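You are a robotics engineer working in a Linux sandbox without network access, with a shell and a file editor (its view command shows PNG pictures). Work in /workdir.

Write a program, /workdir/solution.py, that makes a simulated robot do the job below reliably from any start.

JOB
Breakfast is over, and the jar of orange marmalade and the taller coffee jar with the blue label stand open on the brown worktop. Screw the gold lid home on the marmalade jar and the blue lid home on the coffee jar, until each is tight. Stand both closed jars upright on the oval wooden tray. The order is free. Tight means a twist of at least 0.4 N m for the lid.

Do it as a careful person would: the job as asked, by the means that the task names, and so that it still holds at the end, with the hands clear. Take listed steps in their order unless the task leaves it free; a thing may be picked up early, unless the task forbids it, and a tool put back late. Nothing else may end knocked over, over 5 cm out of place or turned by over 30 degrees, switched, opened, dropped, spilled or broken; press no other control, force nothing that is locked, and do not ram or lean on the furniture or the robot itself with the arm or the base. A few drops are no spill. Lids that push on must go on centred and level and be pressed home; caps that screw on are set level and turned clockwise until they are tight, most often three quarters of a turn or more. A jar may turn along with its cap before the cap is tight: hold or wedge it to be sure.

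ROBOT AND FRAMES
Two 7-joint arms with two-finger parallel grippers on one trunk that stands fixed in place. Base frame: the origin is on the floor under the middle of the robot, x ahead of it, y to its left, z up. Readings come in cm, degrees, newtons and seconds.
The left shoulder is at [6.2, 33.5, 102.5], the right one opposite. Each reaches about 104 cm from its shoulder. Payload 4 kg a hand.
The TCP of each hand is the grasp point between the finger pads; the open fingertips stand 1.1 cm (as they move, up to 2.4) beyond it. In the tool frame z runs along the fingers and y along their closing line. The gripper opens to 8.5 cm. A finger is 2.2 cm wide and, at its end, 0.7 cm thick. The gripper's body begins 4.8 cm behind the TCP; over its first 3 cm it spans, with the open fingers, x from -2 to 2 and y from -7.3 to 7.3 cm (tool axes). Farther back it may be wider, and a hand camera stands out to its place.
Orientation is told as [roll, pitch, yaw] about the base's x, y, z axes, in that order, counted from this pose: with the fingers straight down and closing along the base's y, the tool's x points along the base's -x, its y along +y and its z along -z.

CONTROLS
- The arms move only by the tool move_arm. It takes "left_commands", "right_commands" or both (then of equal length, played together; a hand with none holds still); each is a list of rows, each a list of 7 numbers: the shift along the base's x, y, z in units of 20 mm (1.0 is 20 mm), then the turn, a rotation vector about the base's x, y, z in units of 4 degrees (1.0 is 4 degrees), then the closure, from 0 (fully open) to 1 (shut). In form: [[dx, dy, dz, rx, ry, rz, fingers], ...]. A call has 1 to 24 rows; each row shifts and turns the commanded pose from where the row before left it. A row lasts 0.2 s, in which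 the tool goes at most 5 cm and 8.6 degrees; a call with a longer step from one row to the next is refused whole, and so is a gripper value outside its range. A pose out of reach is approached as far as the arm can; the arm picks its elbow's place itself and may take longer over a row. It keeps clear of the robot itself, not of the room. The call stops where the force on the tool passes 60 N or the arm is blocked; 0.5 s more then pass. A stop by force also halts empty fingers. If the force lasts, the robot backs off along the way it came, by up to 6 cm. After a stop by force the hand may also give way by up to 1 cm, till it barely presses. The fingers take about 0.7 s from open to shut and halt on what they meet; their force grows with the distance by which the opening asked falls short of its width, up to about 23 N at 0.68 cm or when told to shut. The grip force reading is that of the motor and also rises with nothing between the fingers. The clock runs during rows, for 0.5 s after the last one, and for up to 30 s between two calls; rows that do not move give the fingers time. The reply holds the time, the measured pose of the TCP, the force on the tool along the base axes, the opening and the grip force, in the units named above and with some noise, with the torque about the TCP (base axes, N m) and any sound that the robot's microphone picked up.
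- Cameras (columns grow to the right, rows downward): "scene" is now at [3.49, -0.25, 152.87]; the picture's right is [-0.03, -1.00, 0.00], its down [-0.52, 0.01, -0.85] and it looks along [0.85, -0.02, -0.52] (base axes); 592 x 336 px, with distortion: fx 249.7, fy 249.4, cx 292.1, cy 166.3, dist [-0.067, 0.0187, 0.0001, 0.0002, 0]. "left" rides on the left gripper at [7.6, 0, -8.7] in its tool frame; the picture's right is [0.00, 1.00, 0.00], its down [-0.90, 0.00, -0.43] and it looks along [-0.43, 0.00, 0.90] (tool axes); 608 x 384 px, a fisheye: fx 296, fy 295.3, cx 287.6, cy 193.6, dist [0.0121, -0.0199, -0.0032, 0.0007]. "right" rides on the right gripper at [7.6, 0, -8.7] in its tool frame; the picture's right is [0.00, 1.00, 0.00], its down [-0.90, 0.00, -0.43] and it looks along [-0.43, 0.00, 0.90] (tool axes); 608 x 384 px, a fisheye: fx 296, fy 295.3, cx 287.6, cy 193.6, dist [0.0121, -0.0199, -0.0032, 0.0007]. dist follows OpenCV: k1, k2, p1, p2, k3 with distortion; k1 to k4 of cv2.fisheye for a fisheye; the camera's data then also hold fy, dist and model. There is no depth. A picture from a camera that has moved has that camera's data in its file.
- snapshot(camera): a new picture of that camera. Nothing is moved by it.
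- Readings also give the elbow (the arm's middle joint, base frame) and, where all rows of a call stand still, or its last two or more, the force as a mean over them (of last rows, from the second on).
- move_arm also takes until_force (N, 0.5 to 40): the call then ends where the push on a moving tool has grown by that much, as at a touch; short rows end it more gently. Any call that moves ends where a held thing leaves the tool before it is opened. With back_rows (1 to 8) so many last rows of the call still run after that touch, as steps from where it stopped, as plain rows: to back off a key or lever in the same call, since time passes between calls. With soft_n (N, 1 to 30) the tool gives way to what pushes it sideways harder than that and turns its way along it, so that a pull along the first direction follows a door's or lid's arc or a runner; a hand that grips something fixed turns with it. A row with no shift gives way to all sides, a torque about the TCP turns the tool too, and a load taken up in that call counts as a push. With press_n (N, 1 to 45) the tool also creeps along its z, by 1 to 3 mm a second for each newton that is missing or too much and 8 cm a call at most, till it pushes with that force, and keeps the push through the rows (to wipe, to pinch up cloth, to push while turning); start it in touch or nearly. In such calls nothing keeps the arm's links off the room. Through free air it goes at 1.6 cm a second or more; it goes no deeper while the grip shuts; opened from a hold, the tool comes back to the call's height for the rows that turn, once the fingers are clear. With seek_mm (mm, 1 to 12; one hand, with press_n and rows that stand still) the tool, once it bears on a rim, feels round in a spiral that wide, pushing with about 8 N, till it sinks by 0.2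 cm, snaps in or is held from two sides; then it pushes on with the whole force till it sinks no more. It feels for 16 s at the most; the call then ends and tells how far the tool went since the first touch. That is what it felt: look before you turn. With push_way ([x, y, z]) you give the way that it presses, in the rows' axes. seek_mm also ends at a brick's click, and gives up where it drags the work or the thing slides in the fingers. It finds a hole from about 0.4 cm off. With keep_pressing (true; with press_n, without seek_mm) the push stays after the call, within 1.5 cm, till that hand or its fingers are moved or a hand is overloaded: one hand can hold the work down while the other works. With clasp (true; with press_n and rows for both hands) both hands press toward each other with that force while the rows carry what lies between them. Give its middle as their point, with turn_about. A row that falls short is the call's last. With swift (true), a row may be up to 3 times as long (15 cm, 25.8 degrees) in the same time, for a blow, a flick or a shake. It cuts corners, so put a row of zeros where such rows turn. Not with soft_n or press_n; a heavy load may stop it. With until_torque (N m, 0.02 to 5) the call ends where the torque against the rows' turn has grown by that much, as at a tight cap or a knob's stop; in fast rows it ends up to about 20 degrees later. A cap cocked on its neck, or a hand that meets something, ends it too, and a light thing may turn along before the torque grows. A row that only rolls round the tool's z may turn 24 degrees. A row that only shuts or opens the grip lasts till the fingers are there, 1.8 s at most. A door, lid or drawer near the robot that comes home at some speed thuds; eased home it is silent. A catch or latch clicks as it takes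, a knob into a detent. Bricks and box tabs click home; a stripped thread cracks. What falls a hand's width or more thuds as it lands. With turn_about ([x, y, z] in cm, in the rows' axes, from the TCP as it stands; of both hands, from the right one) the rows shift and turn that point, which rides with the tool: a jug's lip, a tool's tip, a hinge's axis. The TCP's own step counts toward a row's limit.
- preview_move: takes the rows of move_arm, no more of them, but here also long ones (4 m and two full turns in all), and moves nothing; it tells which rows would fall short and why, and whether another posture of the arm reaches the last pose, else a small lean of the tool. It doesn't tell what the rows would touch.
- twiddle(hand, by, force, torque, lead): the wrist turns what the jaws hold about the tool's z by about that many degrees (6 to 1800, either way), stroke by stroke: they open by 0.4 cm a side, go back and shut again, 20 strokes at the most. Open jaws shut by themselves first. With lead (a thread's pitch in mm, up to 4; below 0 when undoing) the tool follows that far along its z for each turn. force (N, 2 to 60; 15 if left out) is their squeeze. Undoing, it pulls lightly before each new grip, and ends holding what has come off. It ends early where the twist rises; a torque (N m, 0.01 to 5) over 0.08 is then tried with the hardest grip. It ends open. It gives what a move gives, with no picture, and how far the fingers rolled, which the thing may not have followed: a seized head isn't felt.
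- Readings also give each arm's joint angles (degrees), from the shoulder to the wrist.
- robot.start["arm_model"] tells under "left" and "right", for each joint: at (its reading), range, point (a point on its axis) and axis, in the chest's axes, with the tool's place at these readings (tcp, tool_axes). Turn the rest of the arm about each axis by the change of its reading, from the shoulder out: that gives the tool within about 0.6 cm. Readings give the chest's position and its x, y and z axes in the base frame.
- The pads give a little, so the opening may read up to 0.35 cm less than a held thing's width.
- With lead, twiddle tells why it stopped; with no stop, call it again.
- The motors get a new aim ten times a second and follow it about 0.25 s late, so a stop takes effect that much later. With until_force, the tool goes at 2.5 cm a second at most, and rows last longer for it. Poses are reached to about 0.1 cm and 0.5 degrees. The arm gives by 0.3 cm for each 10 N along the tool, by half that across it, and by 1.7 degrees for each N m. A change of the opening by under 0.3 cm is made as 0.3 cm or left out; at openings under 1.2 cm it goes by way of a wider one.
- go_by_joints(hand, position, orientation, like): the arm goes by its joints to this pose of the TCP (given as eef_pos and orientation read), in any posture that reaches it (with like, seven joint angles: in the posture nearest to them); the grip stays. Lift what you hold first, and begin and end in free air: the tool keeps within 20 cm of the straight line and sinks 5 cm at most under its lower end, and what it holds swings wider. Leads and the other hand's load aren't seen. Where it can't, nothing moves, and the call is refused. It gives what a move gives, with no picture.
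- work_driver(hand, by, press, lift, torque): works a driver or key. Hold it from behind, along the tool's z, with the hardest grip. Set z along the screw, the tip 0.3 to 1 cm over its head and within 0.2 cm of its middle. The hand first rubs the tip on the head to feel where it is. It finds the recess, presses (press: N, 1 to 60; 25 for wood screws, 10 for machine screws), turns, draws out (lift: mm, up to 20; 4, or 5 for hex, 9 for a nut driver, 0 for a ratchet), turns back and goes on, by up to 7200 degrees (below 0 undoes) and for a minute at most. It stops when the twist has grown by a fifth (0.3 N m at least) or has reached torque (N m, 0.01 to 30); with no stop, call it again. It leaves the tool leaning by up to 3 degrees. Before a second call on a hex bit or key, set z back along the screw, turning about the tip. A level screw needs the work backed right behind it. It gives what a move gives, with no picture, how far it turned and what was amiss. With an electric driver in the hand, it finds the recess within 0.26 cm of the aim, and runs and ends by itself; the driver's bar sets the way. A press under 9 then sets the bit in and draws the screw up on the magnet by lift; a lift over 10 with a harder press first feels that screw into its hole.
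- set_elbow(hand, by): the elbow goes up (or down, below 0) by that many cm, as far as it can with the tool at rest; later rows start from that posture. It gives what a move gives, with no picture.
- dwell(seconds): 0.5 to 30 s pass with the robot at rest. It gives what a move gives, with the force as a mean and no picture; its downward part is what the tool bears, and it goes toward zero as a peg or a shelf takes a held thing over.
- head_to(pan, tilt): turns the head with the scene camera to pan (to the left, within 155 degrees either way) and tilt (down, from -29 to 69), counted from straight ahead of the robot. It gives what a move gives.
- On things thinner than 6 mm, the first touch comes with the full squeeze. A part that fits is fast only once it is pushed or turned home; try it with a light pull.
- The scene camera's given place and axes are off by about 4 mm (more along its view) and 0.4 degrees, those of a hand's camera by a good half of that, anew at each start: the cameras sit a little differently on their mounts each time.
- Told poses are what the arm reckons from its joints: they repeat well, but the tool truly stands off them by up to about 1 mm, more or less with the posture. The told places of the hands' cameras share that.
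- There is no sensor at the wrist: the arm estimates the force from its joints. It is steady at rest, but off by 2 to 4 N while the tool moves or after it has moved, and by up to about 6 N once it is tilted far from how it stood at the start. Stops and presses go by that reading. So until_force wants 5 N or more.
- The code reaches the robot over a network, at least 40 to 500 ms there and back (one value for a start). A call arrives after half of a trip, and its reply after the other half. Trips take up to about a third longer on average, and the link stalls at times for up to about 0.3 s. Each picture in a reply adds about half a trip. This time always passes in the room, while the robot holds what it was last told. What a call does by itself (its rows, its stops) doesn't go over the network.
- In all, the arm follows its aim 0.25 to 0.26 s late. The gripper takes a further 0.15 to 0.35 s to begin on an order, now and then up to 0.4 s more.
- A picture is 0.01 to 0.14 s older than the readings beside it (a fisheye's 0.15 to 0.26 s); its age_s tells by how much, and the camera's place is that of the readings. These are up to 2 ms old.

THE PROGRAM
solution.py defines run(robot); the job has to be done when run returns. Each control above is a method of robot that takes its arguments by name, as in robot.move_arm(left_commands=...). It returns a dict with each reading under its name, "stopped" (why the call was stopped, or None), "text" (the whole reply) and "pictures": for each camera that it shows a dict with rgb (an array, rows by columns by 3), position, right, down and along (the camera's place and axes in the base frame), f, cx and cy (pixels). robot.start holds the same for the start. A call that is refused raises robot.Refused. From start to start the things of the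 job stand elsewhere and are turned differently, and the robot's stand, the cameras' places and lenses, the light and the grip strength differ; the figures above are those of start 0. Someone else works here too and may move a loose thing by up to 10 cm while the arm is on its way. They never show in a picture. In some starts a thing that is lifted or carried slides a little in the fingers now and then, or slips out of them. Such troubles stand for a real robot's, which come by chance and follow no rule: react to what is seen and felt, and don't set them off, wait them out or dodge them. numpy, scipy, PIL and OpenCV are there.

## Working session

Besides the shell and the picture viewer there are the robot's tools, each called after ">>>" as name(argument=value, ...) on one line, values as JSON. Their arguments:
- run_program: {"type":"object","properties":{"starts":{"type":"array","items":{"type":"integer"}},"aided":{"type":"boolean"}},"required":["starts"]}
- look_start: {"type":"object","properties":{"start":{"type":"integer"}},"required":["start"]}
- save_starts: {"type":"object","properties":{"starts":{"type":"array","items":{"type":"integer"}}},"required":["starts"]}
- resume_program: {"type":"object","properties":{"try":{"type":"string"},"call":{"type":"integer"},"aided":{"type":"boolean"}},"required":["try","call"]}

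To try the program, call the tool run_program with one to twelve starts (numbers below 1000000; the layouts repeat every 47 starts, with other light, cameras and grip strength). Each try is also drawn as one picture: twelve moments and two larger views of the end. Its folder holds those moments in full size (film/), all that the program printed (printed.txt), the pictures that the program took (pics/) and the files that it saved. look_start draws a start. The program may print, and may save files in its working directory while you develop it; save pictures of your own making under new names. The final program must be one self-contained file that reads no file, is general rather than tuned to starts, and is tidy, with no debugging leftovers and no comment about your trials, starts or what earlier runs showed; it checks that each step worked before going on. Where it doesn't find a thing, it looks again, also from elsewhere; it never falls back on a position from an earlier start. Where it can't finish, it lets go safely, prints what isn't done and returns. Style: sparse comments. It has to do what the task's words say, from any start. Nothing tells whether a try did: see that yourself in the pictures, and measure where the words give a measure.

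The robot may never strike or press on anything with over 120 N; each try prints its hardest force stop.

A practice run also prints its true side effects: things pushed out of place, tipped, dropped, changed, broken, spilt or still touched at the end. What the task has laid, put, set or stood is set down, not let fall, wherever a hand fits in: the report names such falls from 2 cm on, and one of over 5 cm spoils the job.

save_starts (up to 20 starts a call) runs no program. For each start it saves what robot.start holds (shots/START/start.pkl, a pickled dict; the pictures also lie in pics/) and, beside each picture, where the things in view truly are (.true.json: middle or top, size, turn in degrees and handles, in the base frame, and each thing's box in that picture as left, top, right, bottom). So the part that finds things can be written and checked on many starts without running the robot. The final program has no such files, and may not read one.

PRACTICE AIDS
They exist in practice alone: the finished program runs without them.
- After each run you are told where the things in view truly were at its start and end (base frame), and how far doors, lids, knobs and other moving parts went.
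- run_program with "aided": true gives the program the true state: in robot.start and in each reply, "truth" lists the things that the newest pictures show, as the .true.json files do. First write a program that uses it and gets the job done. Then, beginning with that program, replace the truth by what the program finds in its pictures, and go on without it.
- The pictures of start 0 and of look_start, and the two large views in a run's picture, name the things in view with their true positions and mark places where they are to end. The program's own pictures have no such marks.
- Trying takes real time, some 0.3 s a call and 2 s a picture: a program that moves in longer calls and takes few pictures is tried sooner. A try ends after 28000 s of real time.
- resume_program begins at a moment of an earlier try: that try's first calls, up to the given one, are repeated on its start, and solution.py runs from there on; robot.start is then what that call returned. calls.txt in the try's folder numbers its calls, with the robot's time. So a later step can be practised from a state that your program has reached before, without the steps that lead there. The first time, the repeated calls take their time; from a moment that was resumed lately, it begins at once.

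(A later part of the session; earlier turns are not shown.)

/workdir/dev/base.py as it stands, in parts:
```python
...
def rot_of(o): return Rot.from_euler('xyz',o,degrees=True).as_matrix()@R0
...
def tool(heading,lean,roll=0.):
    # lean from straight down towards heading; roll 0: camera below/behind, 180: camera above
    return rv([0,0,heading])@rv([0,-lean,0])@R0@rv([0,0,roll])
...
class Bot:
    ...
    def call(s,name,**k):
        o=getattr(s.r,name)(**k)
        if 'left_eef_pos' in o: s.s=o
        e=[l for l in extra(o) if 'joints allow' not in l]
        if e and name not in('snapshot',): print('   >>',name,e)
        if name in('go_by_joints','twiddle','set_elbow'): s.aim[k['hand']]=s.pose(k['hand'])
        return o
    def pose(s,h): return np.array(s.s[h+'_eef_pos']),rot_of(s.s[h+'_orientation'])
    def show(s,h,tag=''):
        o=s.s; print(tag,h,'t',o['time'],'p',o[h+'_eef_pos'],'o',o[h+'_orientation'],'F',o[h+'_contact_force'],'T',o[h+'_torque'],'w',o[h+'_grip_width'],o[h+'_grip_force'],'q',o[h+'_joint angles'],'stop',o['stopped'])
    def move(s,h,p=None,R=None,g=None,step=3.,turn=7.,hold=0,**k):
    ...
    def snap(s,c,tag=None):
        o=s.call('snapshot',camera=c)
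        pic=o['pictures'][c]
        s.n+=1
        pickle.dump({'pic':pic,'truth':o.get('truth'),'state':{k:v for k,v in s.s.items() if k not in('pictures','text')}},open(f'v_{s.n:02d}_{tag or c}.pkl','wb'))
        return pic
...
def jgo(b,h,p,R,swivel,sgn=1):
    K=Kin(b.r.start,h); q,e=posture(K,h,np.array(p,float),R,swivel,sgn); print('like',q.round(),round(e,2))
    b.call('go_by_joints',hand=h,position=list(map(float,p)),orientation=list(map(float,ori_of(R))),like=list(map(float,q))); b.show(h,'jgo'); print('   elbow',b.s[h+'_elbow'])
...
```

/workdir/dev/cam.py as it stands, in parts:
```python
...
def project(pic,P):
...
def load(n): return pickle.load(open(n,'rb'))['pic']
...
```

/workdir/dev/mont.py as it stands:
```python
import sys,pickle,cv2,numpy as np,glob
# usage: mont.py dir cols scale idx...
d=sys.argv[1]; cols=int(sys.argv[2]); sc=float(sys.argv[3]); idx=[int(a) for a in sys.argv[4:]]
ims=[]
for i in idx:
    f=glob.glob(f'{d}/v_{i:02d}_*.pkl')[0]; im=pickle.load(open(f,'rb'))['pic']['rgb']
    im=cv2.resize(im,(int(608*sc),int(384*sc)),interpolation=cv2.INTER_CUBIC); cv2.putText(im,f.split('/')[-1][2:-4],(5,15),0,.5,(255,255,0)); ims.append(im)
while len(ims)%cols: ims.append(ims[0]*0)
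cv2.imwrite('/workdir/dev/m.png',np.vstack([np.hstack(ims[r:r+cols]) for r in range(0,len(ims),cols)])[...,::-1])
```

>>> resume_program(try="006_start1", call=28, aided=true)

```text
start 1: the program ran to its end; ended at 94 s after 28 calls; force stops 0; side effects: jam jar is still touched; jam jar/cap is still touched; picture: runs/008_start1/film.png
truly, at the start (base frame, cm): orange marmalade jar middle [91.9, -9.0, 89.9], turned -147.0 degrees; oval wooden tray middle [79.0, 13.0, 85.6], turned -90.0 degrees; coffee jar middle [85.6, -26.1, 92.9], turned 21.0 degrees; lid middle [67.0, -19.0, 86.1], turned -90.0 degrees
truly, at the end (base frame, cm): orange marmalade jar middle [66.9, -8.9, 90.0], turned -155.0 degrees; oval wooden tray middle [79.0, 13.0, 85.6], turned -90.0 degrees; coffee jar middle [85.6, -26.1, 92.9], turned 21.0 degrees; lid middle [66.9, -8.9, 94.8], turned -39.0 degrees; lid middle [67.0, -19.0, 86.1], turned -90.0 degrees; sliding worktop middle [79.7, -1.0, 83.7], slid to 0.0 (shut 0.0, open 30.5); plate middle [75.0, 2.1, 58.1], turned -90.0 degrees; breakfast board middle [76.0, -2.0, 57.1], turned -90.0 degrees; plate middle [75.0, 3.1, 58.0], turned -90.0 degrees; breakfast board middle [76.6, -0.8, 57.2], turned -90.0 degrees; breakfast board middle [77.2, 0.5, 57.3], turned -90.0 degrees; rosette sticker middle [103.9, -9.4, 112.0], turned -90.0 degrees; plate drawer middle [79.4, 7.5, 53.5], slid to 0.0 (shut 0.0, open 30.0); salt shaker middle [79.0, 32.6, 89.2], turned -90.0 degrees; passenger headrest middle [109.7, -10.3, 110.0], slid to -0.0 (shut 0.0, open 6.0)
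truly, parts that move: sliding worktop slides from 0 (shut) to 305 (open) mm: -0 at the start, -0 to -0 on the way, 0 at the end; plate drawer slides from 0 (shut) to 300 (open) mm: 0 at the start, 0 to 0 on the way, 0 at the end; passenger headrest slides from 0 (shut) to 60 (open) mm: -0 at the start, -0 to -0 on the way, -0 at the end
 p [66.85, -8.85, 97.43] yaw -40.2 F [1.8, 0.7, 1.8] Tz -0.06 LTz 0.09 LFz -3.1 w 6.12 q7 128.8 None
turn0 t 66.9 p [66.8, -8.85, 97.39] yaw -54.9 F [1.4, 2.0, 5.2] Tz -0.1 LTz 0.03 LFz -3.4 w 6.12 q7 114.8 None
turn1 t 68.3 p [66.79, -8.81, 97.41] yaw -70.0 F [-0.4, 1.4, 6.0] Tz 0.06 LTz -0.01 LFz -3.8 w 6.12 q7 100.0 None
turn2 t 69.6 p [66.82, -8.75, 97.42] yaw -84.9 F [0.6, 1.9, 5.5] Tz -0.04 LTz 0.03 LFz -4.2 w 6.12 q7 85.5 None
turn3 t 71.0 p [66.82, -8.76, 97.42] yaw -99.8 F [1.4, 0.7, 5.8] Tz -0.08 LTz -0.03 LFz -4.8 w 6.12 q7 71.0 None
turn4 t 72.4 p [66.84, -8.78, 97.44] yaw -115.1 F [2.1, 1.7, 5.6] Tz -0.03 LTz -0.03 LFz -4.2 w 6.12 q7 55.9 None
turn5 t 73.7 p [66.83, -8.8, 97.4] yaw -129.9 F [0.8, 2.4, 5.3] Tz -0.02 LTz 0.0 LFz -4.3 w 6.12 q7 41.5 None
turn6 t 75.1 p [66.84, -8.87, 96.78] yaw -145.0 F [2.4, -0.3, 0.0] Tz -0.15 LTz -0.22 LFz -1.3 w 6.12 q7 27.0 None
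turn7 t 76.5 p [66.82, -8.88, 96.64] yaw -160.0 F [-0.2, -0.3, 6.2] Tz -0.07 LTz -0.25 LFz -1.7 w 6.12 q7 12.7 None
turn8 t 77.8 p [66.82, -8.85, 96.62] yaw -175.1 F [-0.5, 0.3, 6.0] Tz 0.07 LTz -0.32 LFz -2.7 w 6.12 q7 -2.1 None
turn9 t 79.2 p [66.84, -8.83, 96.62] yaw 169.8 F [0.2, -1.4, 4.8] Tz -0.12 LTz -0.33 LFz -4.1 w 6.08 q7 -17.1 None
turn10 t 80.5 p [66.82, -8.81, 96.6] yaw 155.1 F [2.3, 0.5, 6.5] Tz -0.23 LTz -0.18 LFz -4.2 w 6.08 q7 -31.3 None
turn11 t 81.9 p [66.85, -8.79, 96.59] yaw 140.0 F [0.1, 0.9, 4.8] Tz 0.01 LTz -0.29 LFz -2.9 w 6.08 q7 -46.3 None
turn12 t 83.3 p [66.83, -8.79, 96.58] yaw 125.1 F [2.4, 0.5, 6.2] Tz 0.06 LTz -0.3 LFz -2.8 w 6.08 q7 -60.7 None
turn13 t 84.6 p [66.81, -8.81, 96.56] yaw 110.2 F [2.4, 0.8, 4.1] Tz -0.02 LTz -0.35 LFz -3.1 w 6.08 q7 -75.3 None
turn14 t 86.0 p [66.8, -8.8, 96.55] yaw 95.2 F [2.9, 1.4, 5.9] Tz -0.02 LTz -0.17 LFz -2.6 w 6.08 q7 -89.8 None
turn15 t 87.4 p [66.81, -8.81, 96.54] yaw 80.0 F [4.5, 1.0, 4.9] Tz 0.08 LTz -0.16 LFz -3.9 w 6.08 q7 -104.6 None
turn16 t 88.8 p [66.84, -8.81, 96.52] yaw 64.8 F [1.0, 1.6, 7.8] Tz -0.04 LTz -0.17 LFz -1.4 w 6.08 q7 -119.6 None
turn17 t 90.2 p [66.86, -8.81, 96.51] yaw 49.9 F [4.4, 0.6, 4.3] Tz -0.02 LTz -0.16 LFz -4.2 w 6.08 q7 -134.3 None
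turn18 t 91.5 p [66.92, -8.78, 96.5] yaw 35.0 F [2.0, -0.4, 5.4] Tz -0.02 LTz 0.01 LFz -2.0 w 6.08 q7 -149.1 None
turn19 t 92.9 p [66.95, -8.83, 96.48] yaw 20.0 F [4.6, 0.2, 6.2] Tz 0.04 LTz -0.17 LFz -2.6 w 6.08 q7 -163.6 None
      orange marmalade jar [66.9, -8.9, 90.0] -155.0 0 [7.2, 7.2, 10.3]
      lid [66.9, -8.9, 94.8] -39.0 0 [6.1, 6.1, 1.4]
```

```bash
cd /workdir; head -6 runs/008_start1/printed.txt; tail -3 runs/008_start1/calls.txt; cat > dev/e4.py <<'E'
def tr(o):
    for t in o.get('truth',[]):
        if t['name'] in('lid','orange marmalade jar') and abs(t['centre'][1]+9)<3: print('     ',t['name'],t['centre'],t['yaw'],t['tilt'],t['size'])
def brief(b,tag):
    o=b.s; print(tag,'t',o['time'],'p',o['right_eef_pos'],'yaw',o['right_orientation'][2],'F',o['right_contact_force'],'Tz',o['right_torque'][2],'LTz',o['left_torque'][2],'LFz',o['left_contact_force'][2],'w',o['right_grip_width'],'q7',o['right_joint angles'][6],o['stopped'])
def run(robot):
    b=Bot(robot)
    b.move('right',g=.1,hold=2); brief(b,'open')
    p,R=b.pose('right')
    b.call('move_arm',right_commands=[[0,0,0,0,0,5,.1]]*15); brief(b,'back'); tr(b.call('snapshot',camera='left'))
    b.call('move_arm',right_commands=[[0,0,0,0,0,0,1]]); brief(b,'shut')
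    for i in range(30):
        o=b.call('move_arm',right_commands=[[0,0,0,0,0,-1.25,1]]*2,press_n=6,until_torque=.6); brief(b,f'turn{i}')
        if o['stopped'] or o['right_torque'][2]>.7: break
    b.call('dwell',seconds=.5); brief(b,'dwell')
    b.snap('left'); tr(b.call('snapshot',camera='left'))
E
cat dev/base.py dev/e4.py > solution.py; python3 dev/mont.py runs/008_start1 3 1 1 2 3
```

```text
hover t 60.4 p [66.76, -8.88, 98.5] yaw -40.2 F [0.9, 0.5, -0.5] Tz -0.08 LTz 0.08 LFz 0.2 w 6.12 q7 128.4 None
   >> move_arm ["stopped in row 9 (right hand): the force on the tool changed by as much as was asked; the commanded pose now lies on the row's line, as far along as the tool got"]
touch t 63.5 p [66.81, -8.86, 97.41] yaw -40.2 F [0.4, 0.0, 1.2] Tz 0.01 LTz 0.11 LFz -1.2 w 6.12 q7 129.1 stopped in row 9 (right hand): the force on the tool changed by as much as was asked; the commanded pose now lies on the row's line, as far along as the tool got
      orange marmalade jar [67.0, -9.0, 90.0] -154.0 0 [7.2, 7.2, 10.3]
      lid [66.8, -8.8, 95.8] -100.0 1 [6.1, 6.1, 1.4]
dwell t 65.5 p [66.85, -8.85, 97.43] yaw -40.2 F [1.8, 0.7, 1.8] Tz -0.06 LTz 0.09 LFz -3.1 w 6.12 q7 128.8 None
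54 92.9 s move_arm
55 93.2 s snapshot
56 93.6 s snapshot
```

View /workdir/dev/m.png

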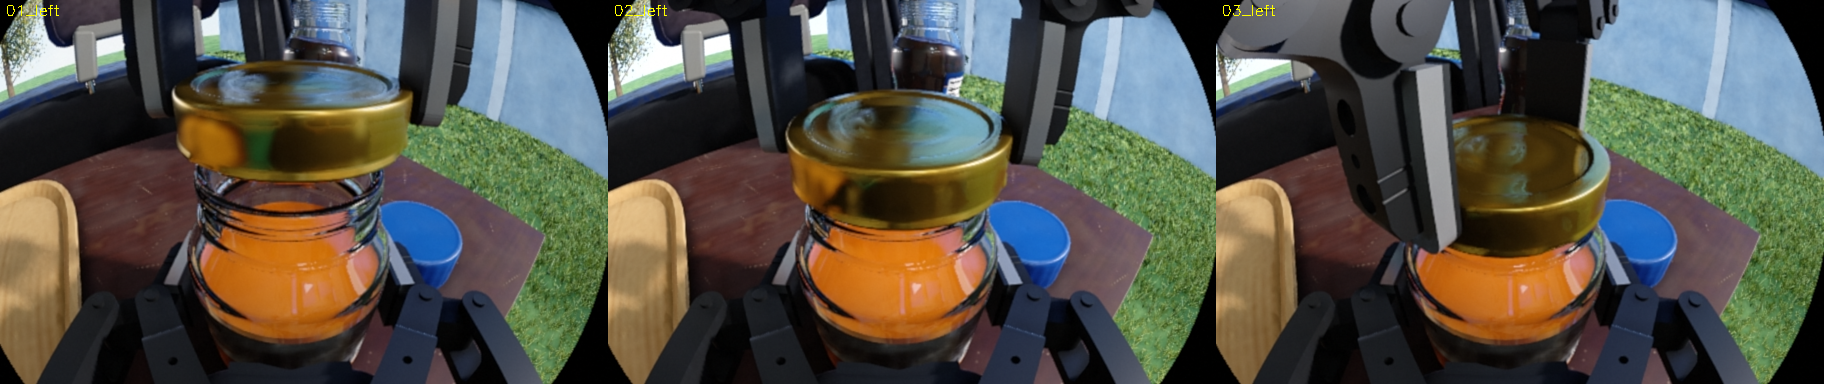

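>>> resume_program(try="008_start1", call=54, aided=true)

```text
start 1: the program ran to its end; ended at 123 s after 21 calls; force stops 0; side effects: jam jar is still touched; jam jar/cap is still touched; picture: runs/009_start1/film.png
truly, at the start (base frame, cm): orange marmalade jar middle [91.9, -9.0, 89.9], turned -147.0 degrees; oval wooden tray middle [79.0, 13.0, 85.6], turned -90.0 degrees; coffee jar middle [85.6, -26.1, 92.9], turned 21.0 degrees; lid middle [67.0, -19.0, 86.1], turned -90.0 degrees
truly, at the end (base frame, cm): orange marmalade jar middle [66.8, -8.8, 90.0], turned -172.0 degrees; oval wooden tray middle [79.0, 13.0, 85.6], turned -90.0 degrees; coffee jar middle [85.6, -26.1, 92.9], turned 21.0 degrees; lid middle [66.8, -8.8, 94.7], turned -125.0 degrees; lid middle [67.0, -19.0, 86.1], turned -90.0 degrees; sliding worktop middle [79.7, -1.0, 83.7], slid to 0.0 (shut 0.0, open 30.5); plate middle [75.0, 2.1, 58.1], turned -90.0 degrees; breakfast board middle [76.0, -2.0, 57.1], turned -90.0 degrees; plate middle [75.0, 3.1, 58.0], turned -90.0 degrees; breakfast board middle [76.6, -0.8, 57.2], turned -90.0 degrees; plate middle [75.0, 4.0, 58.0], turned -90.0 degrees; breakfast board middle [77.2, 0.5, 57.3], turned -90.0 degrees; rosette sticker middle [103.9, -9.4, 112.0], turned -90.0 degrees; plate drawer middle [79.4, 7.5, 53.5], slid to 0.0 (shut 0.0, open 30.0)
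truly, parts that move: sliding worktop slides from 0 (shut) to 305 (open) mm: -0 at the start, -0 to -0 on the way, 0 at the end; plate drawer slides from 0 (shut) to 300 (open) mm: 0 at the start, 0 to 0 on the way, 0 at the end; passenger headrest slides from 0 (shut) to 60 (open) mm: -0 at the start, -0 to -0 on the way, -0 at the end
open t 95.1 p [66.97, -8.83, 96.52] yaw 20.0 F [1.2, 0.0, 1.2] Tz -0.07 LTz -0.06 LFz -2.5 w 7.68 q7 -163.5 None
back t 100.9 p [66.81, -8.9, 95.95] yaw -40.1 F [1.6, 0.2, 1.6] Tz -0.1 LTz 0.15 LFz -2.5 w 7.68 q7 107.9 None
      orange marmalade jar [67.0, -8.9, 90.0] -154.0 1 [7.2, 7.2, 10.3]
      lid [67.1, -8.9, 94.9] -5.0 1 [6.1, 6.1, 1.4]
shut t 103.2 p [66.83, -8.82, 96.05] yaw -40.2 F [1.3, 0.1, 0.7] Tz -0.1 LTz 0.13 LFz -2.3 w 6.12 q7 107.8 None
turn0 t 104.3 p [66.83, -8.81, 96.04] yaw -50.0 F [0.2, 1.1, 4.7] Tz -0.01 LTz 0.08 LFz -2.2 w 6.12 q7 98.4 None
turn1 t 105.5 p [66.84, -8.8, 96.02] yaw -59.8 F [1.1, 2.2, 5.5] Tz 0.13 LTz 0.07 LFz -3.0 w 6.12 q7 89.1 None
turn2 t 106.6 p [66.85, -8.8, 96.01] yaw -69.6 F [0.2, 2.6, 5.0] Tz -0.1 LTz 0.09 LFz -2.8 w 6.12 q7 79.9 None
turn3 t 107.8 p [66.8, -8.78, 95.98] yaw -79.9 F [1.6, 2.3, 6.0] Tz -0.13 LTz 0.01 LFz -3.7 w 6.12 q7 70.1 None
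turn4 t 109.0 p [66.84, -8.77, 95.97] yaw -89.8 F [3.7, 3.4, 5.1] Tz 0.03 LTz 0.05 LFz -3.7 w 6.12 q7 60.8 None
turn5 t 110.1 p [66.81, -8.76, 95.95] yaw -99.9 F [3.7, 2.8, 4.9] Tz -0.03 LTz -0.09 LFz -2.8 w 6.12 q7 51.0 None
turn6 t 111.3 p [66.86, -8.77, 95.95] yaw -109.9 F [4.7, 3.3, 6.3] Tz 0.02 LTz -0.12 LFz -3.2 w 6.12 q7 41.6 None
turn7 t 112.4 p [66.88, -8.75, 95.93] yaw -119.5 F [3.9, 1.9, 4.2] Tz 0.26 LTz -0.21 LFz -4.1 w 6.12 q7 32.5 None
turn8 t 113.6 p [66.9, -8.77, 95.92] yaw -129.2 F [1.3, 1.5, 5.0] Tz 0.3 LTz -0.47 LFz -4.1 w 6.12 q7 23.3 None
turn9 t 114.9 p [66.9, -8.8, 95.91] yaw -138.7 F [3.8, 0.7, 5.3] Tz 0.5 LTz -0.58 LFz -4.5 w 6.12 q7 14.3 None
turn10 t 116.1 p [66.81, -8.87, 95.88] yaw -149.0 F [1.6, 0.5, 5.6] Tz 0.53 LTz -0.52 LFz -4.6 w 6.12 q7 4.5 None
turn11 t 117.4 p [66.85, -8.82, 95.85] yaw -158.8 F [-1.0, 0.2, 5.7] Tz 0.59 LTz -0.68 LFz -3.9 w 6.04 q7 -4.8 None
turn12 t 118.6 p [66.82, -8.82, 95.8] yaw -168.8 F [0.2, -0.4, 5.2] Tz 0.67 LTz -0.71 LFz -3.6 w 6.04 q7 -14.3 None
turn13 t 120.4 p [66.78, -8.77, 95.79] yaw -178.2 F [-0.6, 0.6, 6.2] Tz 0.96 LTz -1.11 LFz -1.0 w 6.04 q7 -23.2 None
dwell t 121.6 p [66.77, -8.77, 95.79] yaw -178.2 F [-0.6, 0.5, 6.1] Tz 0.91 LTz -1.09 LFz 0.4 w 6.04 q7 -23.2 None
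      orange marmalade jar [66.8, -8.8, 90.0] -172.0 0 [7.2, 7.2, 10.3]
      lid [66.8, -8.8, 94.8] -125.0 0 [6.1, 6.1, 1.4]
```

```bash
cd /workdir; cat runs/009_start1/printed.txt | head -12
```

```text
open t 95.1 p [66.97, -8.83, 96.52] yaw 20.0 F [1.2, 0.0, 1.2] Tz -0.07 LTz -0.06 LFz -2.5 w 7.68 q7 -163.5 None
back t 100.9 p [66.81, -8.9, 95.95] yaw -40.1 F [1.6, 0.2, 1.6] Tz -0.1 LTz 0.15 LFz -2.5 w 7.68 q7 107.9 None
      orange marmalade jar [67.0, -8.9, 90.0] -154.0 1 [7.2, 7.2, 10.3]
      lid [67.1, -8.9, 94.9] -5.0 1 [6.1, 6.1, 1.4]
shut t 103.2 p [66.83, -8.82, 96.05] yaw -40.2 F [1.3, 0.1, 0.7] Tz -0.1 LTz 0.13 LFz -2.3 w 6.12 q7 107.8 None
turn0 t 104.3 p [66.83, -8.81, 96.04] yaw -50.0 F [0.2, 1.1, 4.7] Tz -0.01 LTz 0.08 LFz -2.2 w 6.12 q7 98.4 None
turn1 t 105.5 p [66.84, -8.8, 96.02] yaw -59.8 F [1.1, 2.2, 5.5] Tz 0.13 LTz 0.07 LFz -3.0 w 6.12 q7 89.1 None
turn2 t 106.6 p [66.85, -8.8, 96.01] yaw -69.6 F [0.2, 2.6, 5.0] Tz -0.1 LTz 0.09 LFz -2.8 w 6.12 q7 79.9 None
turn3 t 107.8 p [66.8, -8.78, 95.98] yaw -79.9 F [1.6, 2.3, 6.0] Tz -0.13 LTz 0.01 LFz -3.7 w 6.12 q7 70.1 None
turn4 t 109.0 p [66.84, -8.77, 95.97] yaw -89.8 F [3.7, 3.4, 5.1] Tz 0.03 LTz 0.05 LFz -3.7 w 6.12 q7 60.8 None
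turn5 t 110.1 p [66.81, -8.76, 95.95] yaw -99.9 F [3.7, 2.8, 4.9] Tz -0.03 LTz -0.09 LFz -2.8 w 6.12 q7 51.0 None
turn6 t 111.3 p [66.86, -8.77, 95.95] yaw -109.9 F [4.7, 3.3, 6.3] Tz 0.02 LTz -0.12 LFz -3.2 w 6.12 q7 41.6 None
```

```bash
cd /workdir; cat > dev/e5.py <<'E'
def tr(o):
    for t in o.get('truth',[]):
        if t['name'] in('lid','orange marmalade jar') and abs(t['centre'][1]+9)<3: print('     ',t['name'],t['centre'],t['yaw'],t['tilt'])
def brief(b,tag):
    o=b.s; print(tag,'t',o['time'],'p',o['right_eef_pos'],'yaw',o['right_orientation'][2],'F',o['right_contact_force'],'Tz',o['right_torque'][2],'LTz',o['left_torque'][2],'LFz',o['left_contact_force'][2],'w',o['right_grip_width'],o['right_grip_force'],'q7',o['right_joint angles'][6],o['stopped'])
def run(robot):
    b=Bot(robot)
    b.call('twiddle',hand='right',by=540,force=20,torque=.7,lead=3); brief(b,'tw'); tr(b.call('snapshot',camera='left'))
    b.call('move_arm',right_commands=[[0,0,0,0,0,0,1]]); brief(b,'shut')
    for i in range(4):
        o=b.call('move_arm',right_commands=[[0,0,0,0,0,-.5,1]]*2+[[0,0,0,0,0,0,1]]*2); brief(b,f'turn{i}'); tr(b.call('snapshot',camera='left'))
    for i in range(8):
        o=b.call('move_arm',right_commands=[[0,0,0,0,0,.75,1]]*2+[[0,0,0,0,0,0,1]]*2); brief(b,f'undo{i}'); tr(b.call('snapshot',camera='left'))
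E
cat dev/base.py dev/e5.py > solution.py
```

```text
(no output)
```

>>> resume_program(try="008_start1", call=54, aided=true)

```text
start 1: the program ran to its end; ended at 145 s after 27 calls; force stops 0; side effects: jam jar is still touched; jam jar/cap is still touched; picture: runs/010_start1/film.png
truly, at the start (base frame, cm): orange marmalade jar middle [91.9, -9.0, 89.9], turned -147.0 degrees; oval wooden tray middle [79.0, 13.0, 85.6], turned -90.0 degrees; coffee jar middle [85.6, -26.1, 92.9], turned 21.0 degrees; lid middle [67.0, -19.0, 86.1], turned -90.0 degrees
truly, at the end (base frame, cm): orange marmalade jar middle [66.8, -8.7, 90.0], turned -171.0 degrees; oval wooden tray middle [79.0, 13.0, 85.6], turned -90.0 degrees; coffee jar middle [85.6, -26.1, 92.9], turned 21.0 degrees; lid middle [66.9, -8.7, 94.8], turned -86.0 degrees; lid middle [67.0, -19.0, 86.1], turned -90.0 degrees; sliding worktop middle [79.7, -1.0, 83.7], slid to 0.0 (shut 0.0, open 30.5); plate middle [75.0, 2.1, 58.1], turned -90.0 degrees; breakfast board middle [76.0, -2.0, 57.1], turned -90.0 degrees; plate middle [75.0, 3.1, 58.0], turned -90.0 degrees; breakfast board middle [76.6, -0.8, 57.2], turned -90.0 degrees; breakfast board middle [77.2, 0.5, 57.3], turned -90.0 degrees; rosette sticker middle [103.9, -9.4, 112.0], turned -90.0 degrees; plate drawer middle [79.4, 7.5, 53.5], slid to 0.0 (shut 0.0, open 30.0); salt shaker middle [79.0, 32.6, 89.2], turned -90.0 degrees
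truly, parts that move: sliding worktop slides from 0 (shut) to 305 (open) mm: 0 at the start, 0 to 0 on the way, 0 at the end; plate drawer slides from 0 (shut) to 300 (open) mm: 0 at the start, 0 to 0 on the way, 0 at the end; passenger headrest slides from 0 (shut) to 60 (open) mm: -0 at the start, -0 to -0 on the way, -0 at the end
2 F [-0.3, -0.3, 1.0] Tz 0.94 LTz -1.05 LFz 0.8 w 6.04 28.5 q7 -60.5 None
      orange marmalade jar [66.8, -8.7, 90.0] -173.0 0
      lid [66.8, -8.7, 94.8] -126.0 0
turn1 t 124.5 p [66.81, -8.78, 96.46] yaw 126.6 F [-0.4, -1.7, 0.5] Tz 1.22 LTz -1.53 LFz 0.6 w 6.08 29.2 q7 -63.9 None
      orange marmalade jar [66.7, -8.7, 90.0] -174.0 0
      lid [66.7, -8.7, 94.8] -127.0 0
turn2 t 126.5 p [66.83, -8.94, 96.45] yaw 121.6 F [2.1, -3.5, 0.6] Tz 0.82 LTz -0.96 LFz -0.8 w 6.12 28.7 q7 -68.7 None
      orange marmalade jar [66.7, -8.7, 90.0] -173.0 0
      lid [66.7, -8.7, 94.8] -126.0 0
turn3 t 128.5 p [66.71, -8.75, 96.45] yaw 117.4 F [0.0, -0.7, 0.3] Tz 0.42 LTz -0.71 LFz 0.6 w 6.12 28.7 q7 -72.7 None
      orange marmalade jar [66.7, -8.7, 90.0] -172.0 0
      lid [66.7, -8.7, 94.8] -126.0 0
undo0 t 130.4 p [66.74, -8.76, 96.44] yaw 121.2 F [0.8, -0.1, 0.7] Tz -0.83 LTz 0.51 LFz 0.4 w 6.12 28.4 q7 -69.2 None
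      orange marmalade jar [66.7, -8.7, 89.9] -170.0 0
      lid [66.7, -8.7, 94.8] -123.0 0
undo1 t 132.4 p [66.65, -8.57, 96.44] yaw 127.5 F [-1.7, 2.6, 0.9] Tz -0.94 LTz 0.62 LFz 0.6 w 6.08 29.1 q7 -63.3 None
      orange marmalade jar [66.8, -8.7, 90.0] -170.0 0
      lid [66.8, -8.7, 94.8] -123.0 0
undo2 t 134.3 p [66.65, -8.61, 96.45] yaw 133.0 F [-1.4, 3.0, 0.8] Tz -0.82 LTz 0.66 LFz 1.0 w 6.08 28.4 q7 -58.0 None
      orange marmalade jar [66.8, -8.7, 90.0] -170.0 0
      lid [66.8, -8.8, 94.8] -117.0 0
undo3 t 136.3 p [66.68, -8.6, 96.46] yaw 139.4 F [-1.7, 1.3, 1.4] Tz -0.61 LTz 0.47 LFz 1.4 w 6.08 28.9 q7 -52.0 None
      orange marmalade jar [66.8, -8.7, 90.0] -170.0 1
      lid [66.8, -8.7, 94.8] -111.0 1
undo4 t 138.3 p [66.67, -8.61, 96.47] yaw 145.7 F [-1.9, 1.8, 0.1] Tz -0.24 LTz 0.19 LFz 1.2 w 6.08 29.3 q7 -45.9 None
      orange marmalade jar [66.8, -8.7, 90.0] -170.0 1
      lid [66.8, -8.7, 94.8] -104.0 1
undo5 t 140.2 p [66.67, -8.62, 96.48] yaw 152.3 F [-3.5, 2.3, -0.2] Tz -0.37 LTz 0.07 LFz 1.2 w 6.08 28.8 q7 -39.6 None
      orange marmalade jar [66.8, -8.7, 90.0] -171.0 1
      lid [66.9, -8.7, 94.8] -98.0 1
undo6 t 142.2 p [66.67, -8.61, 96.48] yaw 158.4 F [-2.5, 1.8, 1.3] Tz -0.22 LTz -0.03 LFz 1.1 w 6.08 29.2 q7 -33.9 None
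      orange marmalade jar [66.8, -8.7, 90.0] -171.0 1
      lid [66.9, -8.7, 94.8] -92.0 1
undo7 t 144.2 p [66.67, -8.63, 96.49] yaw 164.4 F [-1.2, 0.5, 1.5] Tz -0.14 LTz -0.06 LFz 1.0 w 6.08 28.7 q7 -28.1 None
      orange marmalade jar [66.8, -8.7, 90.0] -171.0 1
      lid [66.9, -8.7, 94.8] -86.0 1
```

```bash
cd /workdir; cat runs/010_start1/printed.txt | head -14
```

```text
   >> twiddle ['fingers rolled: 113.0', 'strokes: 3', 'stopped: the twist at the wrist rose to the torque asked for']
tw t 118.6 p [66.77, -8.79, 96.45] yaw 132.2 F [0.4, 1.2, -0.4] Tz -0.06 LTz -0.26 LFz 0.3 w 7.51 0.1 q7 -58.4 the twist at the wrist rose to the torque asked for
      orange marmalade jar [66.7, -8.7, 90.0] -171.0 0
      lid [66.7, -8.7, 94.8] -124.0 0
shut t 121.0 p [66.79, -8.74, 96.47] yaw 132.3 F [0.1, 0.5, 0.0] Tz -0.11 LTz -0.14 LFz 0.4 w 6.04 28.6 q7 -58.4 None
turn0 t 122.6 p [66.79, -8.7, 96.47] yaw 130.2 F [-0.3, -0.3, 1.0] Tz 0.94 LTz -1.05 LFz 0.8 w 6.04 28.5 q7 -60.5 None
      orange marmalade jar [66.8, -8.7, 90.0] -173.0 0
      lid [66.8, -8.7, 94.8] -126.0 0
turn1 t 124.5 p [66.81, -8.78, 96.46] yaw 126.6 F [-0.4, -1.7, 0.5] Tz 1.22 LTz -1.53 LFz 0.6 w 6.08 29.2 q7 -63.9 None
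      orange marmalade jar [66.7, -8.7, 90.0] -174.0 0
      lid [66.7, -8.7, 94.8] -127.0 0
turn2 t 126.5 p [66.83, -8.94, 96.45] yaw 121.6 F [2.1, -3.5, 0.6] Tz 0.82 LTz -0.96 LFz -0.8 w 6.12 28.7 q7 -68.7 None
      orange marmalade jar [66.7, -8.7, 90.0] -173.0 0
      lid [66.7, -8.7, 94.8] -126.0 0
```

```bash
cd /workdir; python3 - <<'E'
import sys; sys.path.insert(0,'/workdir/dev')
from cam import *; from base import *
ims=[]
for s in range(0,12):
    st=pickle.load(open(f'shots/{s}/start.pkl','rb'))
    for h in('left','right'):
        pic=st['pictures'][h]; R=rot_of(st[h+'_orientation']); p=np.array(st[h+'_eef_pos'])
        if h=='left': print(s,pic['rgb'].shape,pic['f'],pic['cx'],pic['cy'],pic['dist'],((pic['position']-p)@R).round(2),(pic['along']@R).round(3),st[h+'_grip_width'])
        Z,Y=np.meshgrid(np.arange(3,-6,-.04),np.arange(-8,8,.04),indexing='ij')
        P=np.stack([np.full_like(Z,1.1),Y,Z],-1)@R.T+p
        uv=project(pic,P).astype(np.float32); im=cv2.remap(pic['rgb'],uv[...,0],uv[...,1],cv2.INTER_CUBIC)
        im=(255*(im/255.)**.6).astype(np.uint8)
        for y in(-4.25,4.25): im[::5,int((y+8)/.04)]=(255,0,0)
        im[int((3-1.1)/.04),::5]=(255,0,0)
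        ims.append(im)
cv2.imwrite('dev/m.png',np.vstack([np.hstack(ims[r:r+4]) for r in range(0,16,4)])[...,::-1])
E
```

```text
0 (384, 608, 3) 296.0 287.6 193.6 [ 0.0121 -0.0199 -0.0032  0.0007] [ 7.48 -0.02 -8.76] [-0.429 -0.001  0.903] 8.5
1 (384, 608, 3) 296.0 287.6 193.6 [ 0.0121 -0.0199 -0.0032  0.0007] [ 7.47 -0.02 -8.75] [-0.43   0.002  0.903] 8.52
2 (384, 608, 3) 296.0 287.6 193.6 [ 0.0121 -0.0199 -0.0032  0.0007] [ 7.46  0.02 -8.77] [-0.431  0.001  0.902] 8.51
3 (384, 608, 3) 296.0 287.6 193.6 [ 0.0121 -0.0199 -0.0032  0.0007] [ 7.51 -0.03 -8.76] [-0.431  0.     0.902] 8.52
4 (384, 608, 3) 296.0 287.6 193.6 [ 0.0121 -0.0199 -0.0032  0.0007] [ 7.48  0.   -8.77] [-0.431  0.     0.902] 8.51
5 (384, 608, 3) 296.0 287.6 193.6 [ 0.0121 -0.0199 -0.0032  0.0007] [ 7.5  -0.03 -8.79] [-0.429  0.     0.903] 8.53
6 (384, 608, 3) 296.0 287.6 193.6 [ 0.0121 -0.0199 -0.0032  0.0007] [ 7.47  0.   -8.79] [-0.43  -0.002  0.903] 8.53
7 (384, 608, 3) 296.0 287.6 193.6 [ 0.0121 -0.0199 -0.0032  0.0007] [ 7.45 -0.01 -8.77] [-0.429 -0.001  0.903] 8.53
8 (384, 608, 3) 296.0 287.6 193.6 [ 0.0121 -0.0199 -0.0032  0.0007] [ 7.47 -0.02 -8.8 ] [-0.431  0.001  0.902] 8.53
9 (384, 608, 3) 296.0 287.6 193.6 [ 0.0121 -0.0199 -0.0032  0.0007] [ 7.51 -0.02 -8.77] [-0.431 -0.     0.902] 8.51
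10 (384, 608, 3) 296.0 287.6 193.6 [ 0.0121 -0.0199 -0.0032  0.0007] [ 7.47  0.01 -8.77] [-0.429  0.001  0.903] 8.51
11 (384, 608, 3) 296.0 287.6 193.6 [ 0.0121 -0.0199 -0.0032  0.0007] [ 7.46  0.01 -8.75] [-0.43  -0.001  0.903] 8.53
```

View /workdir/dev/m.png

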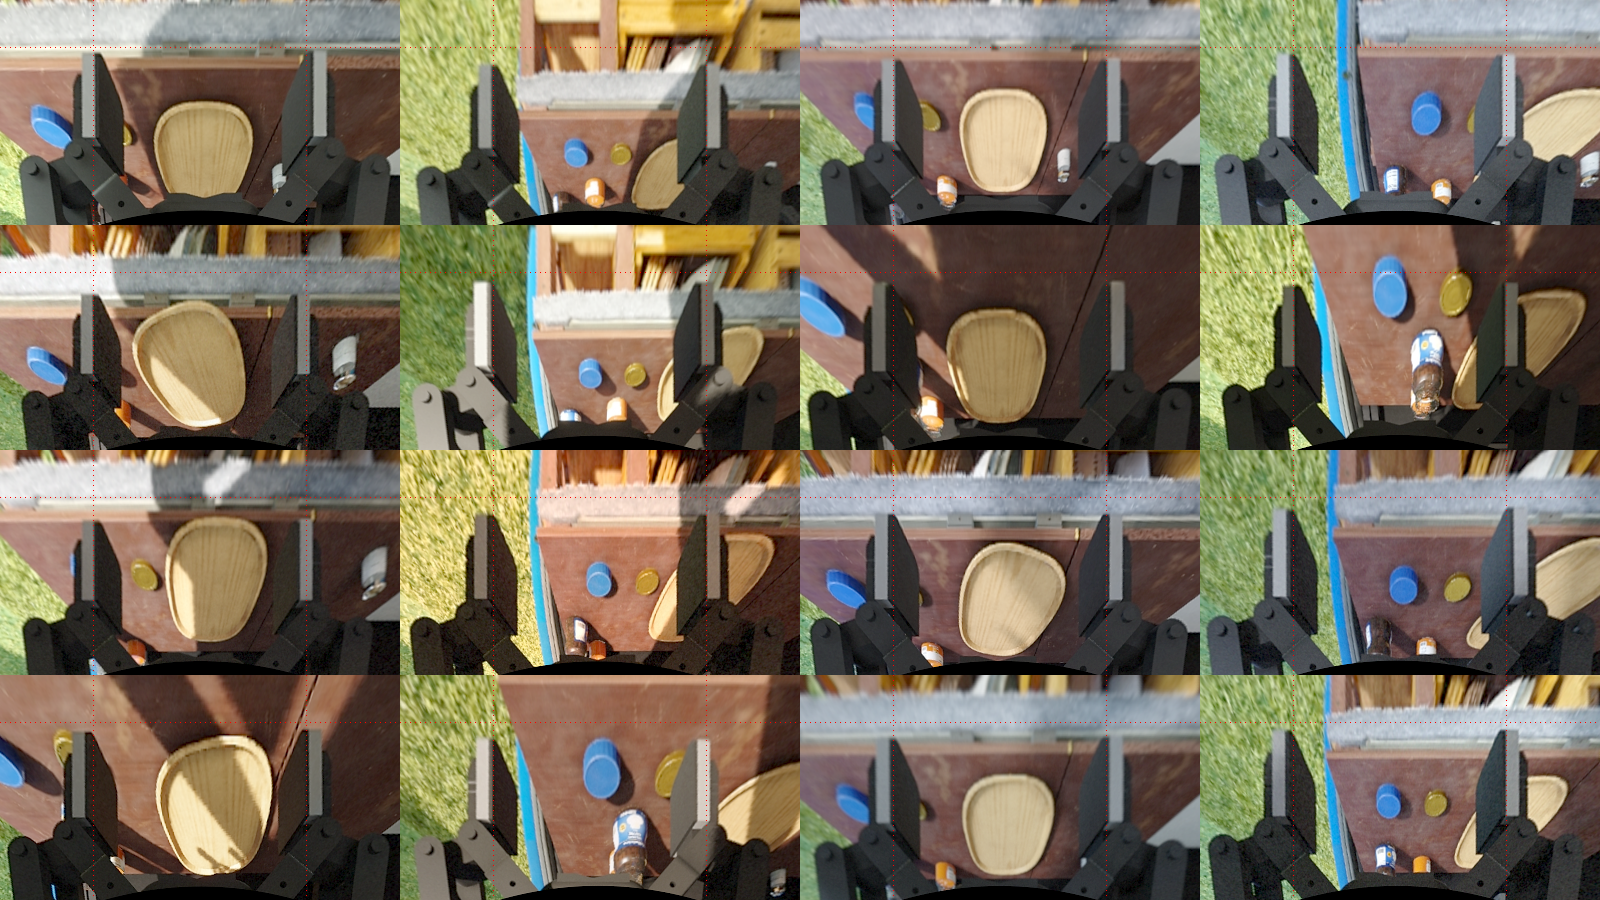

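```bash
cd /workdir; cat > dev/e6.py <<'E'
def tr(o,y=-19):
    for t in o.get('truth',[]):
        if t['name']=='coffee jar' or t['name']=='lid' and t['size'][2]>2: print('     ',t['name'],t['centre'],t['yaw'],t['tilt'])
def brief(b,tag):
    o=b.s; print(tag,'t',o['time'],'p',o['right_eef_pos'],'yaw',o['right_orientation'][2],'F',o['right_contact_force'],'Tz',o['right_torque'][2],'LTz',o['left_torque'][2],'LFz',o['left_contact_force'][2],'w',o['right_grip_width'],'q7',o['right_joint angles'][6],o['stopped'])
def lb(b,tag):
    o=b.s; print(tag,'t',o['time'],'p',o['left_eef_pos'],'aim',b.aim['left'][0].round(2),'o',o['left_orientation'],'F',o['left_contact_force'],'w',o['left_grip_width'],o['left_grip_force'],o['stopped'])
def run(robot):
    b=Bot(robot)
    b.call('head_to',pan=-3,tilt=40)
    J=np.array([81.1,-6.7,84.8]); RL=tool(-28,82,180)
    jgo(b,'right',[60,-22,105],tool(0,0,20),-10)
    for roll in(20,110,200):
        b.move('right',[67,-19,92],tool(0,0,roll),hold=3); b.snap('right')
    b.move('right',[67,-19,92],tool(0,0,20),hold=3)
    b.move('right',[67,-19,87.4],step=1,hold=3); b.snap('right')
    o=b.move('right',g=1.,hold=3); b.show('right','grip'); b.snap('right')
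    b.move('right',[67,-19,90],hold=3)
    b.move('right',[66,-28,104],hold=3); b.show('right')
    jgo(b,'left',[58,7,104],RL,0,-1)
    g=J+[0,0,6.2]
    b.move('left',g-RL[:,2]*13,hold=3); lb(b,'pre'); b.snap('left')
    b.move('left',g,step=1.5,hold=3); lb(b,'at'); b.snap('left')
    o=b.move('left',g=1.,hold=3); lb(b,'grip')
    for z in(.5,1,1.5,2,2.5,3):
        b.move('left',g+[0,0,z],step=.5,hold=3); lb(b,'lift')
    tr(b.call('snapshot',camera='left'))
    W=np.array([66,-17,91.])
    b.move('left',g+[-4,-8,3],step=2,hold=3); lb(b,'via')
    b.move('left',W+[0,0,1.5],tool(-40,82,180),step=2,hold=3); lb(b,'W')
    b.move('left',W-[0,0,1],step=.3,until_force=5); lb(b,'down'); tr(b.call('snapshot',camera='left'))
    b.move('left',g=0.,hold=3); lb(b,'open');b.move('left',W,hold=2); b.move('left',g=1.,hold=3); lb(b,'shut'); b.snap('left'); tr(b.call('snapshot',camera='left'))
    R=tool(0,0,130)
    b.move('right',[62,-26,106],R,hold=3);
    b.move('right',np.r_[W[:2],106]-R[:,0]*7.5,R,hold=3); b.show('right'); b.snap('right')
    b.move('right',np.r_[W[:2],106]-R[:,0]*4,R,hold=3); b.show('right'); b.snap('right')
    b.move('right',np.r_[W[:2],105.],R,hold=3); b.show('right'); b.snap('right'); b.snap('left')
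    b.move('right',R=tool(0,0,10),hold=3); b.show('right'); tr(b.call('snapshot',camera='right'))
E
cat dev/base.py dev/e6.py > solution.py
```

```text
(no output)
```

>>> run_program(starts=[31], aided=true)

```text
start 31: the program ran to its end; ended at 91 s after 48 calls; force stops 0; side effects: coffee jar is still touched; coffee jar/cap is still touched; picture: runs/011_start31/film.png
truly, at the start (base frame, cm): orange marmalade jar middle [93.1, -8.4, 89.9], turned 82.0 degrees; oval wooden tray middle [79.1, 17.3, 85.6], turned 95.0 degrees; coffee jar middle [81.1, -6.7, 92.9], turned -155.0 degrees; lid middle [67.0, -19.0, 86.1], turned -90.0 degrees; lid middle [68.0, -6.0, 85.5], turned -90.0 degrees
truly, at the end (base frame, cm): orange marmalade jar middle [93.1, -8.4, 89.9], turned 82.0 degrees; oval wooden tray middle [79.1, 17.3, 85.6], turned 95.0 degrees; coffee jar middle [66.1, -17.2, 92.9], turned -166.0 degrees; lid middle [66.0, -17.0, 103.6], turned -80.0 degrees; lid middle [68.0, -6.0, 85.5], turned -90.0 degrees; sliding worktop middle [79.7, -1.1, 83.7], slid to 0.0 (shut 0.0, open 30.5); rosette sticker middle [103.9, -9.4, 112.0], turned -90.0 degrees; bowl middle [71.8, 10.8, 60.3], turned -91.0 degrees; bowl middle [71.8, 12.5, 60.3], turned -90.0 degrees; bowl middle [71.8, 14.3, 60.7], turned -90.0 degrees; passenger headrest middle [109.7, -10.3, 110.0], slid to -0.0 (shut 0.0, open 6.0)
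truly, parts that move: sliding worktop slides from 0 (shut) to 305 (open) mm: 0 at the start, 0 to 0 on the way, 0 at the end; passenger headrest slides from 0 (shut) to 60 (open) mm: -0 at the start, -0 to -0 on the way, -0 at the end
, -6.64, 91.91] aim [81.1 -6.7 92. ] o [-0.4, 81.9, 151.7] F [1.0, 1.3, -4.6] w 7.43 20.9 None
lift t 55.3 p [81.06, -6.66, 92.42] aim [81.1 -6.7 92.5] o [-0.4, 81.9, 151.7] F [1.6, 0.4, -4.8] w 7.43 21.0 None
lift t 56.9 p [81.06, -6.64, 92.91] aim [81.1 -6.7 93. ] o [-0.4, 81.9, 151.7] F [1.3, 2.8, -6.2] w 7.43 21.2 None
lift t 58.5 p [81.07, -6.63, 93.45] aim [81.1 -6.7 93.5] o [-0.4, 81.9, 151.7] F [3.5, 1.7, -6.2] w 7.43 20.7 None
lift t 60.1 p [81.08, -6.62, 93.9] aim [81.1 -6.7 94. ] o [-0.4, 81.9, 151.7] F [1.1, 2.1, -5.8] w 7.43 20.6 None
      coffee jar [81.1, -6.8, 95.8] -155.0 0
      lid [66.0, -27.9, 102.6] -90.0 0
via t 63.1 p [77.01, -14.62, 93.87] aim [ 77.1 -14.7  94. ] o [-0.6, 81.9, 151.6] F [0.3, 0.2, -3.6] w 7.43 20.8 None
W t 65.6 p [65.93, -16.99, 92.48] aim [ 66.  -17.   92.5] o [0.2, 82.1, 140.4] F [2.7, 2.0, -4.5] w 7.43 21.5 None
   >> move_arm ["stopped in row 8 (left hand): the force on the tool changed by as much as was asked; the commanded pose now lies on the row's line, as far along as the tool got"]
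down t 68.1 p [65.98, -17.02, 91.01] aim [ 65.98 -17.02  91.01] o [0.1, 82.5, 140.2] F [0.5, 3.5, -1.3] w 7.43 20.7 stopped in row 8 (left hand): the force on the tool changed by as much as was asked; the commanded pose now lies on the row's line, as far along as the tool got
      coffee jar [66.0, -17.2, 92.9] -167.0 0
      lid [66.0, -27.9, 102.6] -90.0 0
open t 70.5 p [65.97, -16.9, 91.02] aim [ 65.98 -17.02  91.01] o [2.2, 82.0, 142.3] F [1.3, 0.4, 0.3] w 8.48 0.2 None
shut t 73.7 p [65.91, -16.93, 91.06] aim [ 66. -17.  91.] o [2.3, 82.1, 142.2] F [-1.3, 1.0, -0.4] w 7.43 20.5 None
      coffee jar [66.1, -17.2, 93.0] -166.0 0
      lid [66.0, -27.9, 102.7] -90.0 0
 right t 80.9 p [61.21, -22.81, 105.9] o [0.1, 0.1, -130.1] F [-0.6, -1.5, 2.4] T [0.49, -0.02, -0.12] w 6.51 20.6 q [25.4, 37.6, 34.2, 54.7, -20.1, 92.5, 51.8] stop None
 right t 83.0 p [63.42, -20.1, 105.88] o [0.1, 0.1, -130.1] F [-0.1, -1.0, 0.7] T [0.19, -0.04, -0.22] w 6.51 20.1 q [24.8, 42.1, 33.1, 45.8, -21.7, 96.4, 48.3] stop None
 right t 85.1 p [65.98, -17.05, 104.88] o [0.1, 0.2, -130.1] F [-0.4, -2.1, 0.1] T [0.45, 0.05, -0.2] w 6.51 20.6 q [23.8, 48.2, 31.8, 34.9, -23.6, 100.4, 44.0] stop None
 right t 90.8 p [66.05, -17.02, 104.88] o [-0.2, 0.2, -10.2] F [-0.7, -0.1, 0.5] T [0.2, 0.02, -0.1] w 6.51 21.6 q [18.1, 47.8, 11.8, 32.9, -8.8, 100.0, 158.3] stop None
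      coffee jar [66.1, -17.2, 92.9] -166.0 0
      lid [66.0, -17.0, 103.6] -80.0 0
```

```bash
cd /workdir; sed -n 7,14p runs/011_start31/printed.txt | cut -c1-200; tail -2 runs/011_start31/calls.txt; ls runs/011_start31/*.pkl | wc -l; python3 dev/mont.py runs/011_start31 3 1 2 5 6 8 9 12
cat > dev/e7.py <<'E'
def tr(o,y=-19):
    print('     ',[(t['centre'],t['yaw'],t['tilt']) for t in o.get('truth',[]) if t['name']=='coffee jar' or t['name']=='lid' and t['size'][2]>2])
def brief(b,tag):
    o=b.s; print(tag,o['time'],o['right_eef_pos'],'yaw',o['right_orientation'][2],'F',o['right_contact_force'],'Tz',o['right_torque'][2],o['left_torque'][2],'w',o['right_grip_width'],'q7',o['right_joint angles'][6],(o['stopped'] or '')[:20])
def run(robot):
    b=Bot(robot)
    b.move('right',[66.1,-17.2,100],step=.3,until_force=6); brief(b,'touch'); tr(b.call('snapshot',camera='left'))
    for i in range(8):
        o=b.call('move_arm',right_commands=[[0,0,0,0,0,-2,1]]*5,press_n=6,until_torque=.6); brief(b,f'turn{i}')
        if o['stopped']: break
    tr(b.call('snapshot',camera='right'))
    for i in range(2):
        b.call('twiddle',hand='right',by=720,force=20,torque=.7,lead=3); brief(b,'tw'); tr(b.call('snapshot',camera='right'))
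    b.call('move_arm',right_commands=[[0,0,0,0,0,0,1]]); brief(b,'shut')
    for i in range(5):
        o=b.call('move_arm',right_commands=[[0,0,0,0,0,-.5,1]]*2+[[0,0,0,0,0,0,1]]*2); brief(b,f'turn{i}'); tr(b.call('snapshot',camera='right'))
    b.snap('left')
E
cat dev/base.py dev/e7.py > solution.py
```

```text
jgo left t 41.9 p [58.01, 6.98, 104.02] o [-1.0, 81.8, 151.1] F [0.9, 0.7, -0.6] T [0.13, -0.13, -0.05] w 8.53 0.0 q [25.0, 29.5, 0.2, 138.0, 3.3, -69.4, -0.7] stop None
   elbow [25.0, 24.7, 139.1]
pre t 44.5 p [69.68, -0.61, 92.75] aim [69.73 -0.66 92.81] o [-0.7, 81.9, 151.4] F [3.2, 2.6, 1.0] w 8.53 0.0 None
at t 48.2 p [81.01, -6.62, 90.97] aim [81.1 -6.7 91. ] o [-0.7, 81.9, 151.4] F [1.1, 0.8, -1.0] w 8.53 0.1 None
grip t 50.6 p [81.01, -6.6, 91.0] aim [81.1 -6.7 91. ] o [-0.4, 81.9, 151.8] F [1.5, 3.1, -0.3] w 7.43 20.8 None
lift t 52.1 p [80.99, -6.65, 91.37] aim [81.1 -6.7 91.5] o [-0.4, 81.9, 151.7] F [2.6, 1.3, -6.2] w 7.43 21.0 None
lift t 53.7 p [81.04, -6.64, 91.91] aim [81.1 -6.7 92. ] o [-0.4, 81.9, 151.7] F [1.0, 1.3, -4.6] w 7.43 20.9 None
lift t 55.3 p [81.06, -6.66, 92.42] aim [81.1 -6.7 92.5] o [-0.4, 81.9, 151.7] F [1.6, 0.4, -4.8] w 7.43 21.0 None
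47 90.8 s move_arm
48 91.1 s snapshot
12
```

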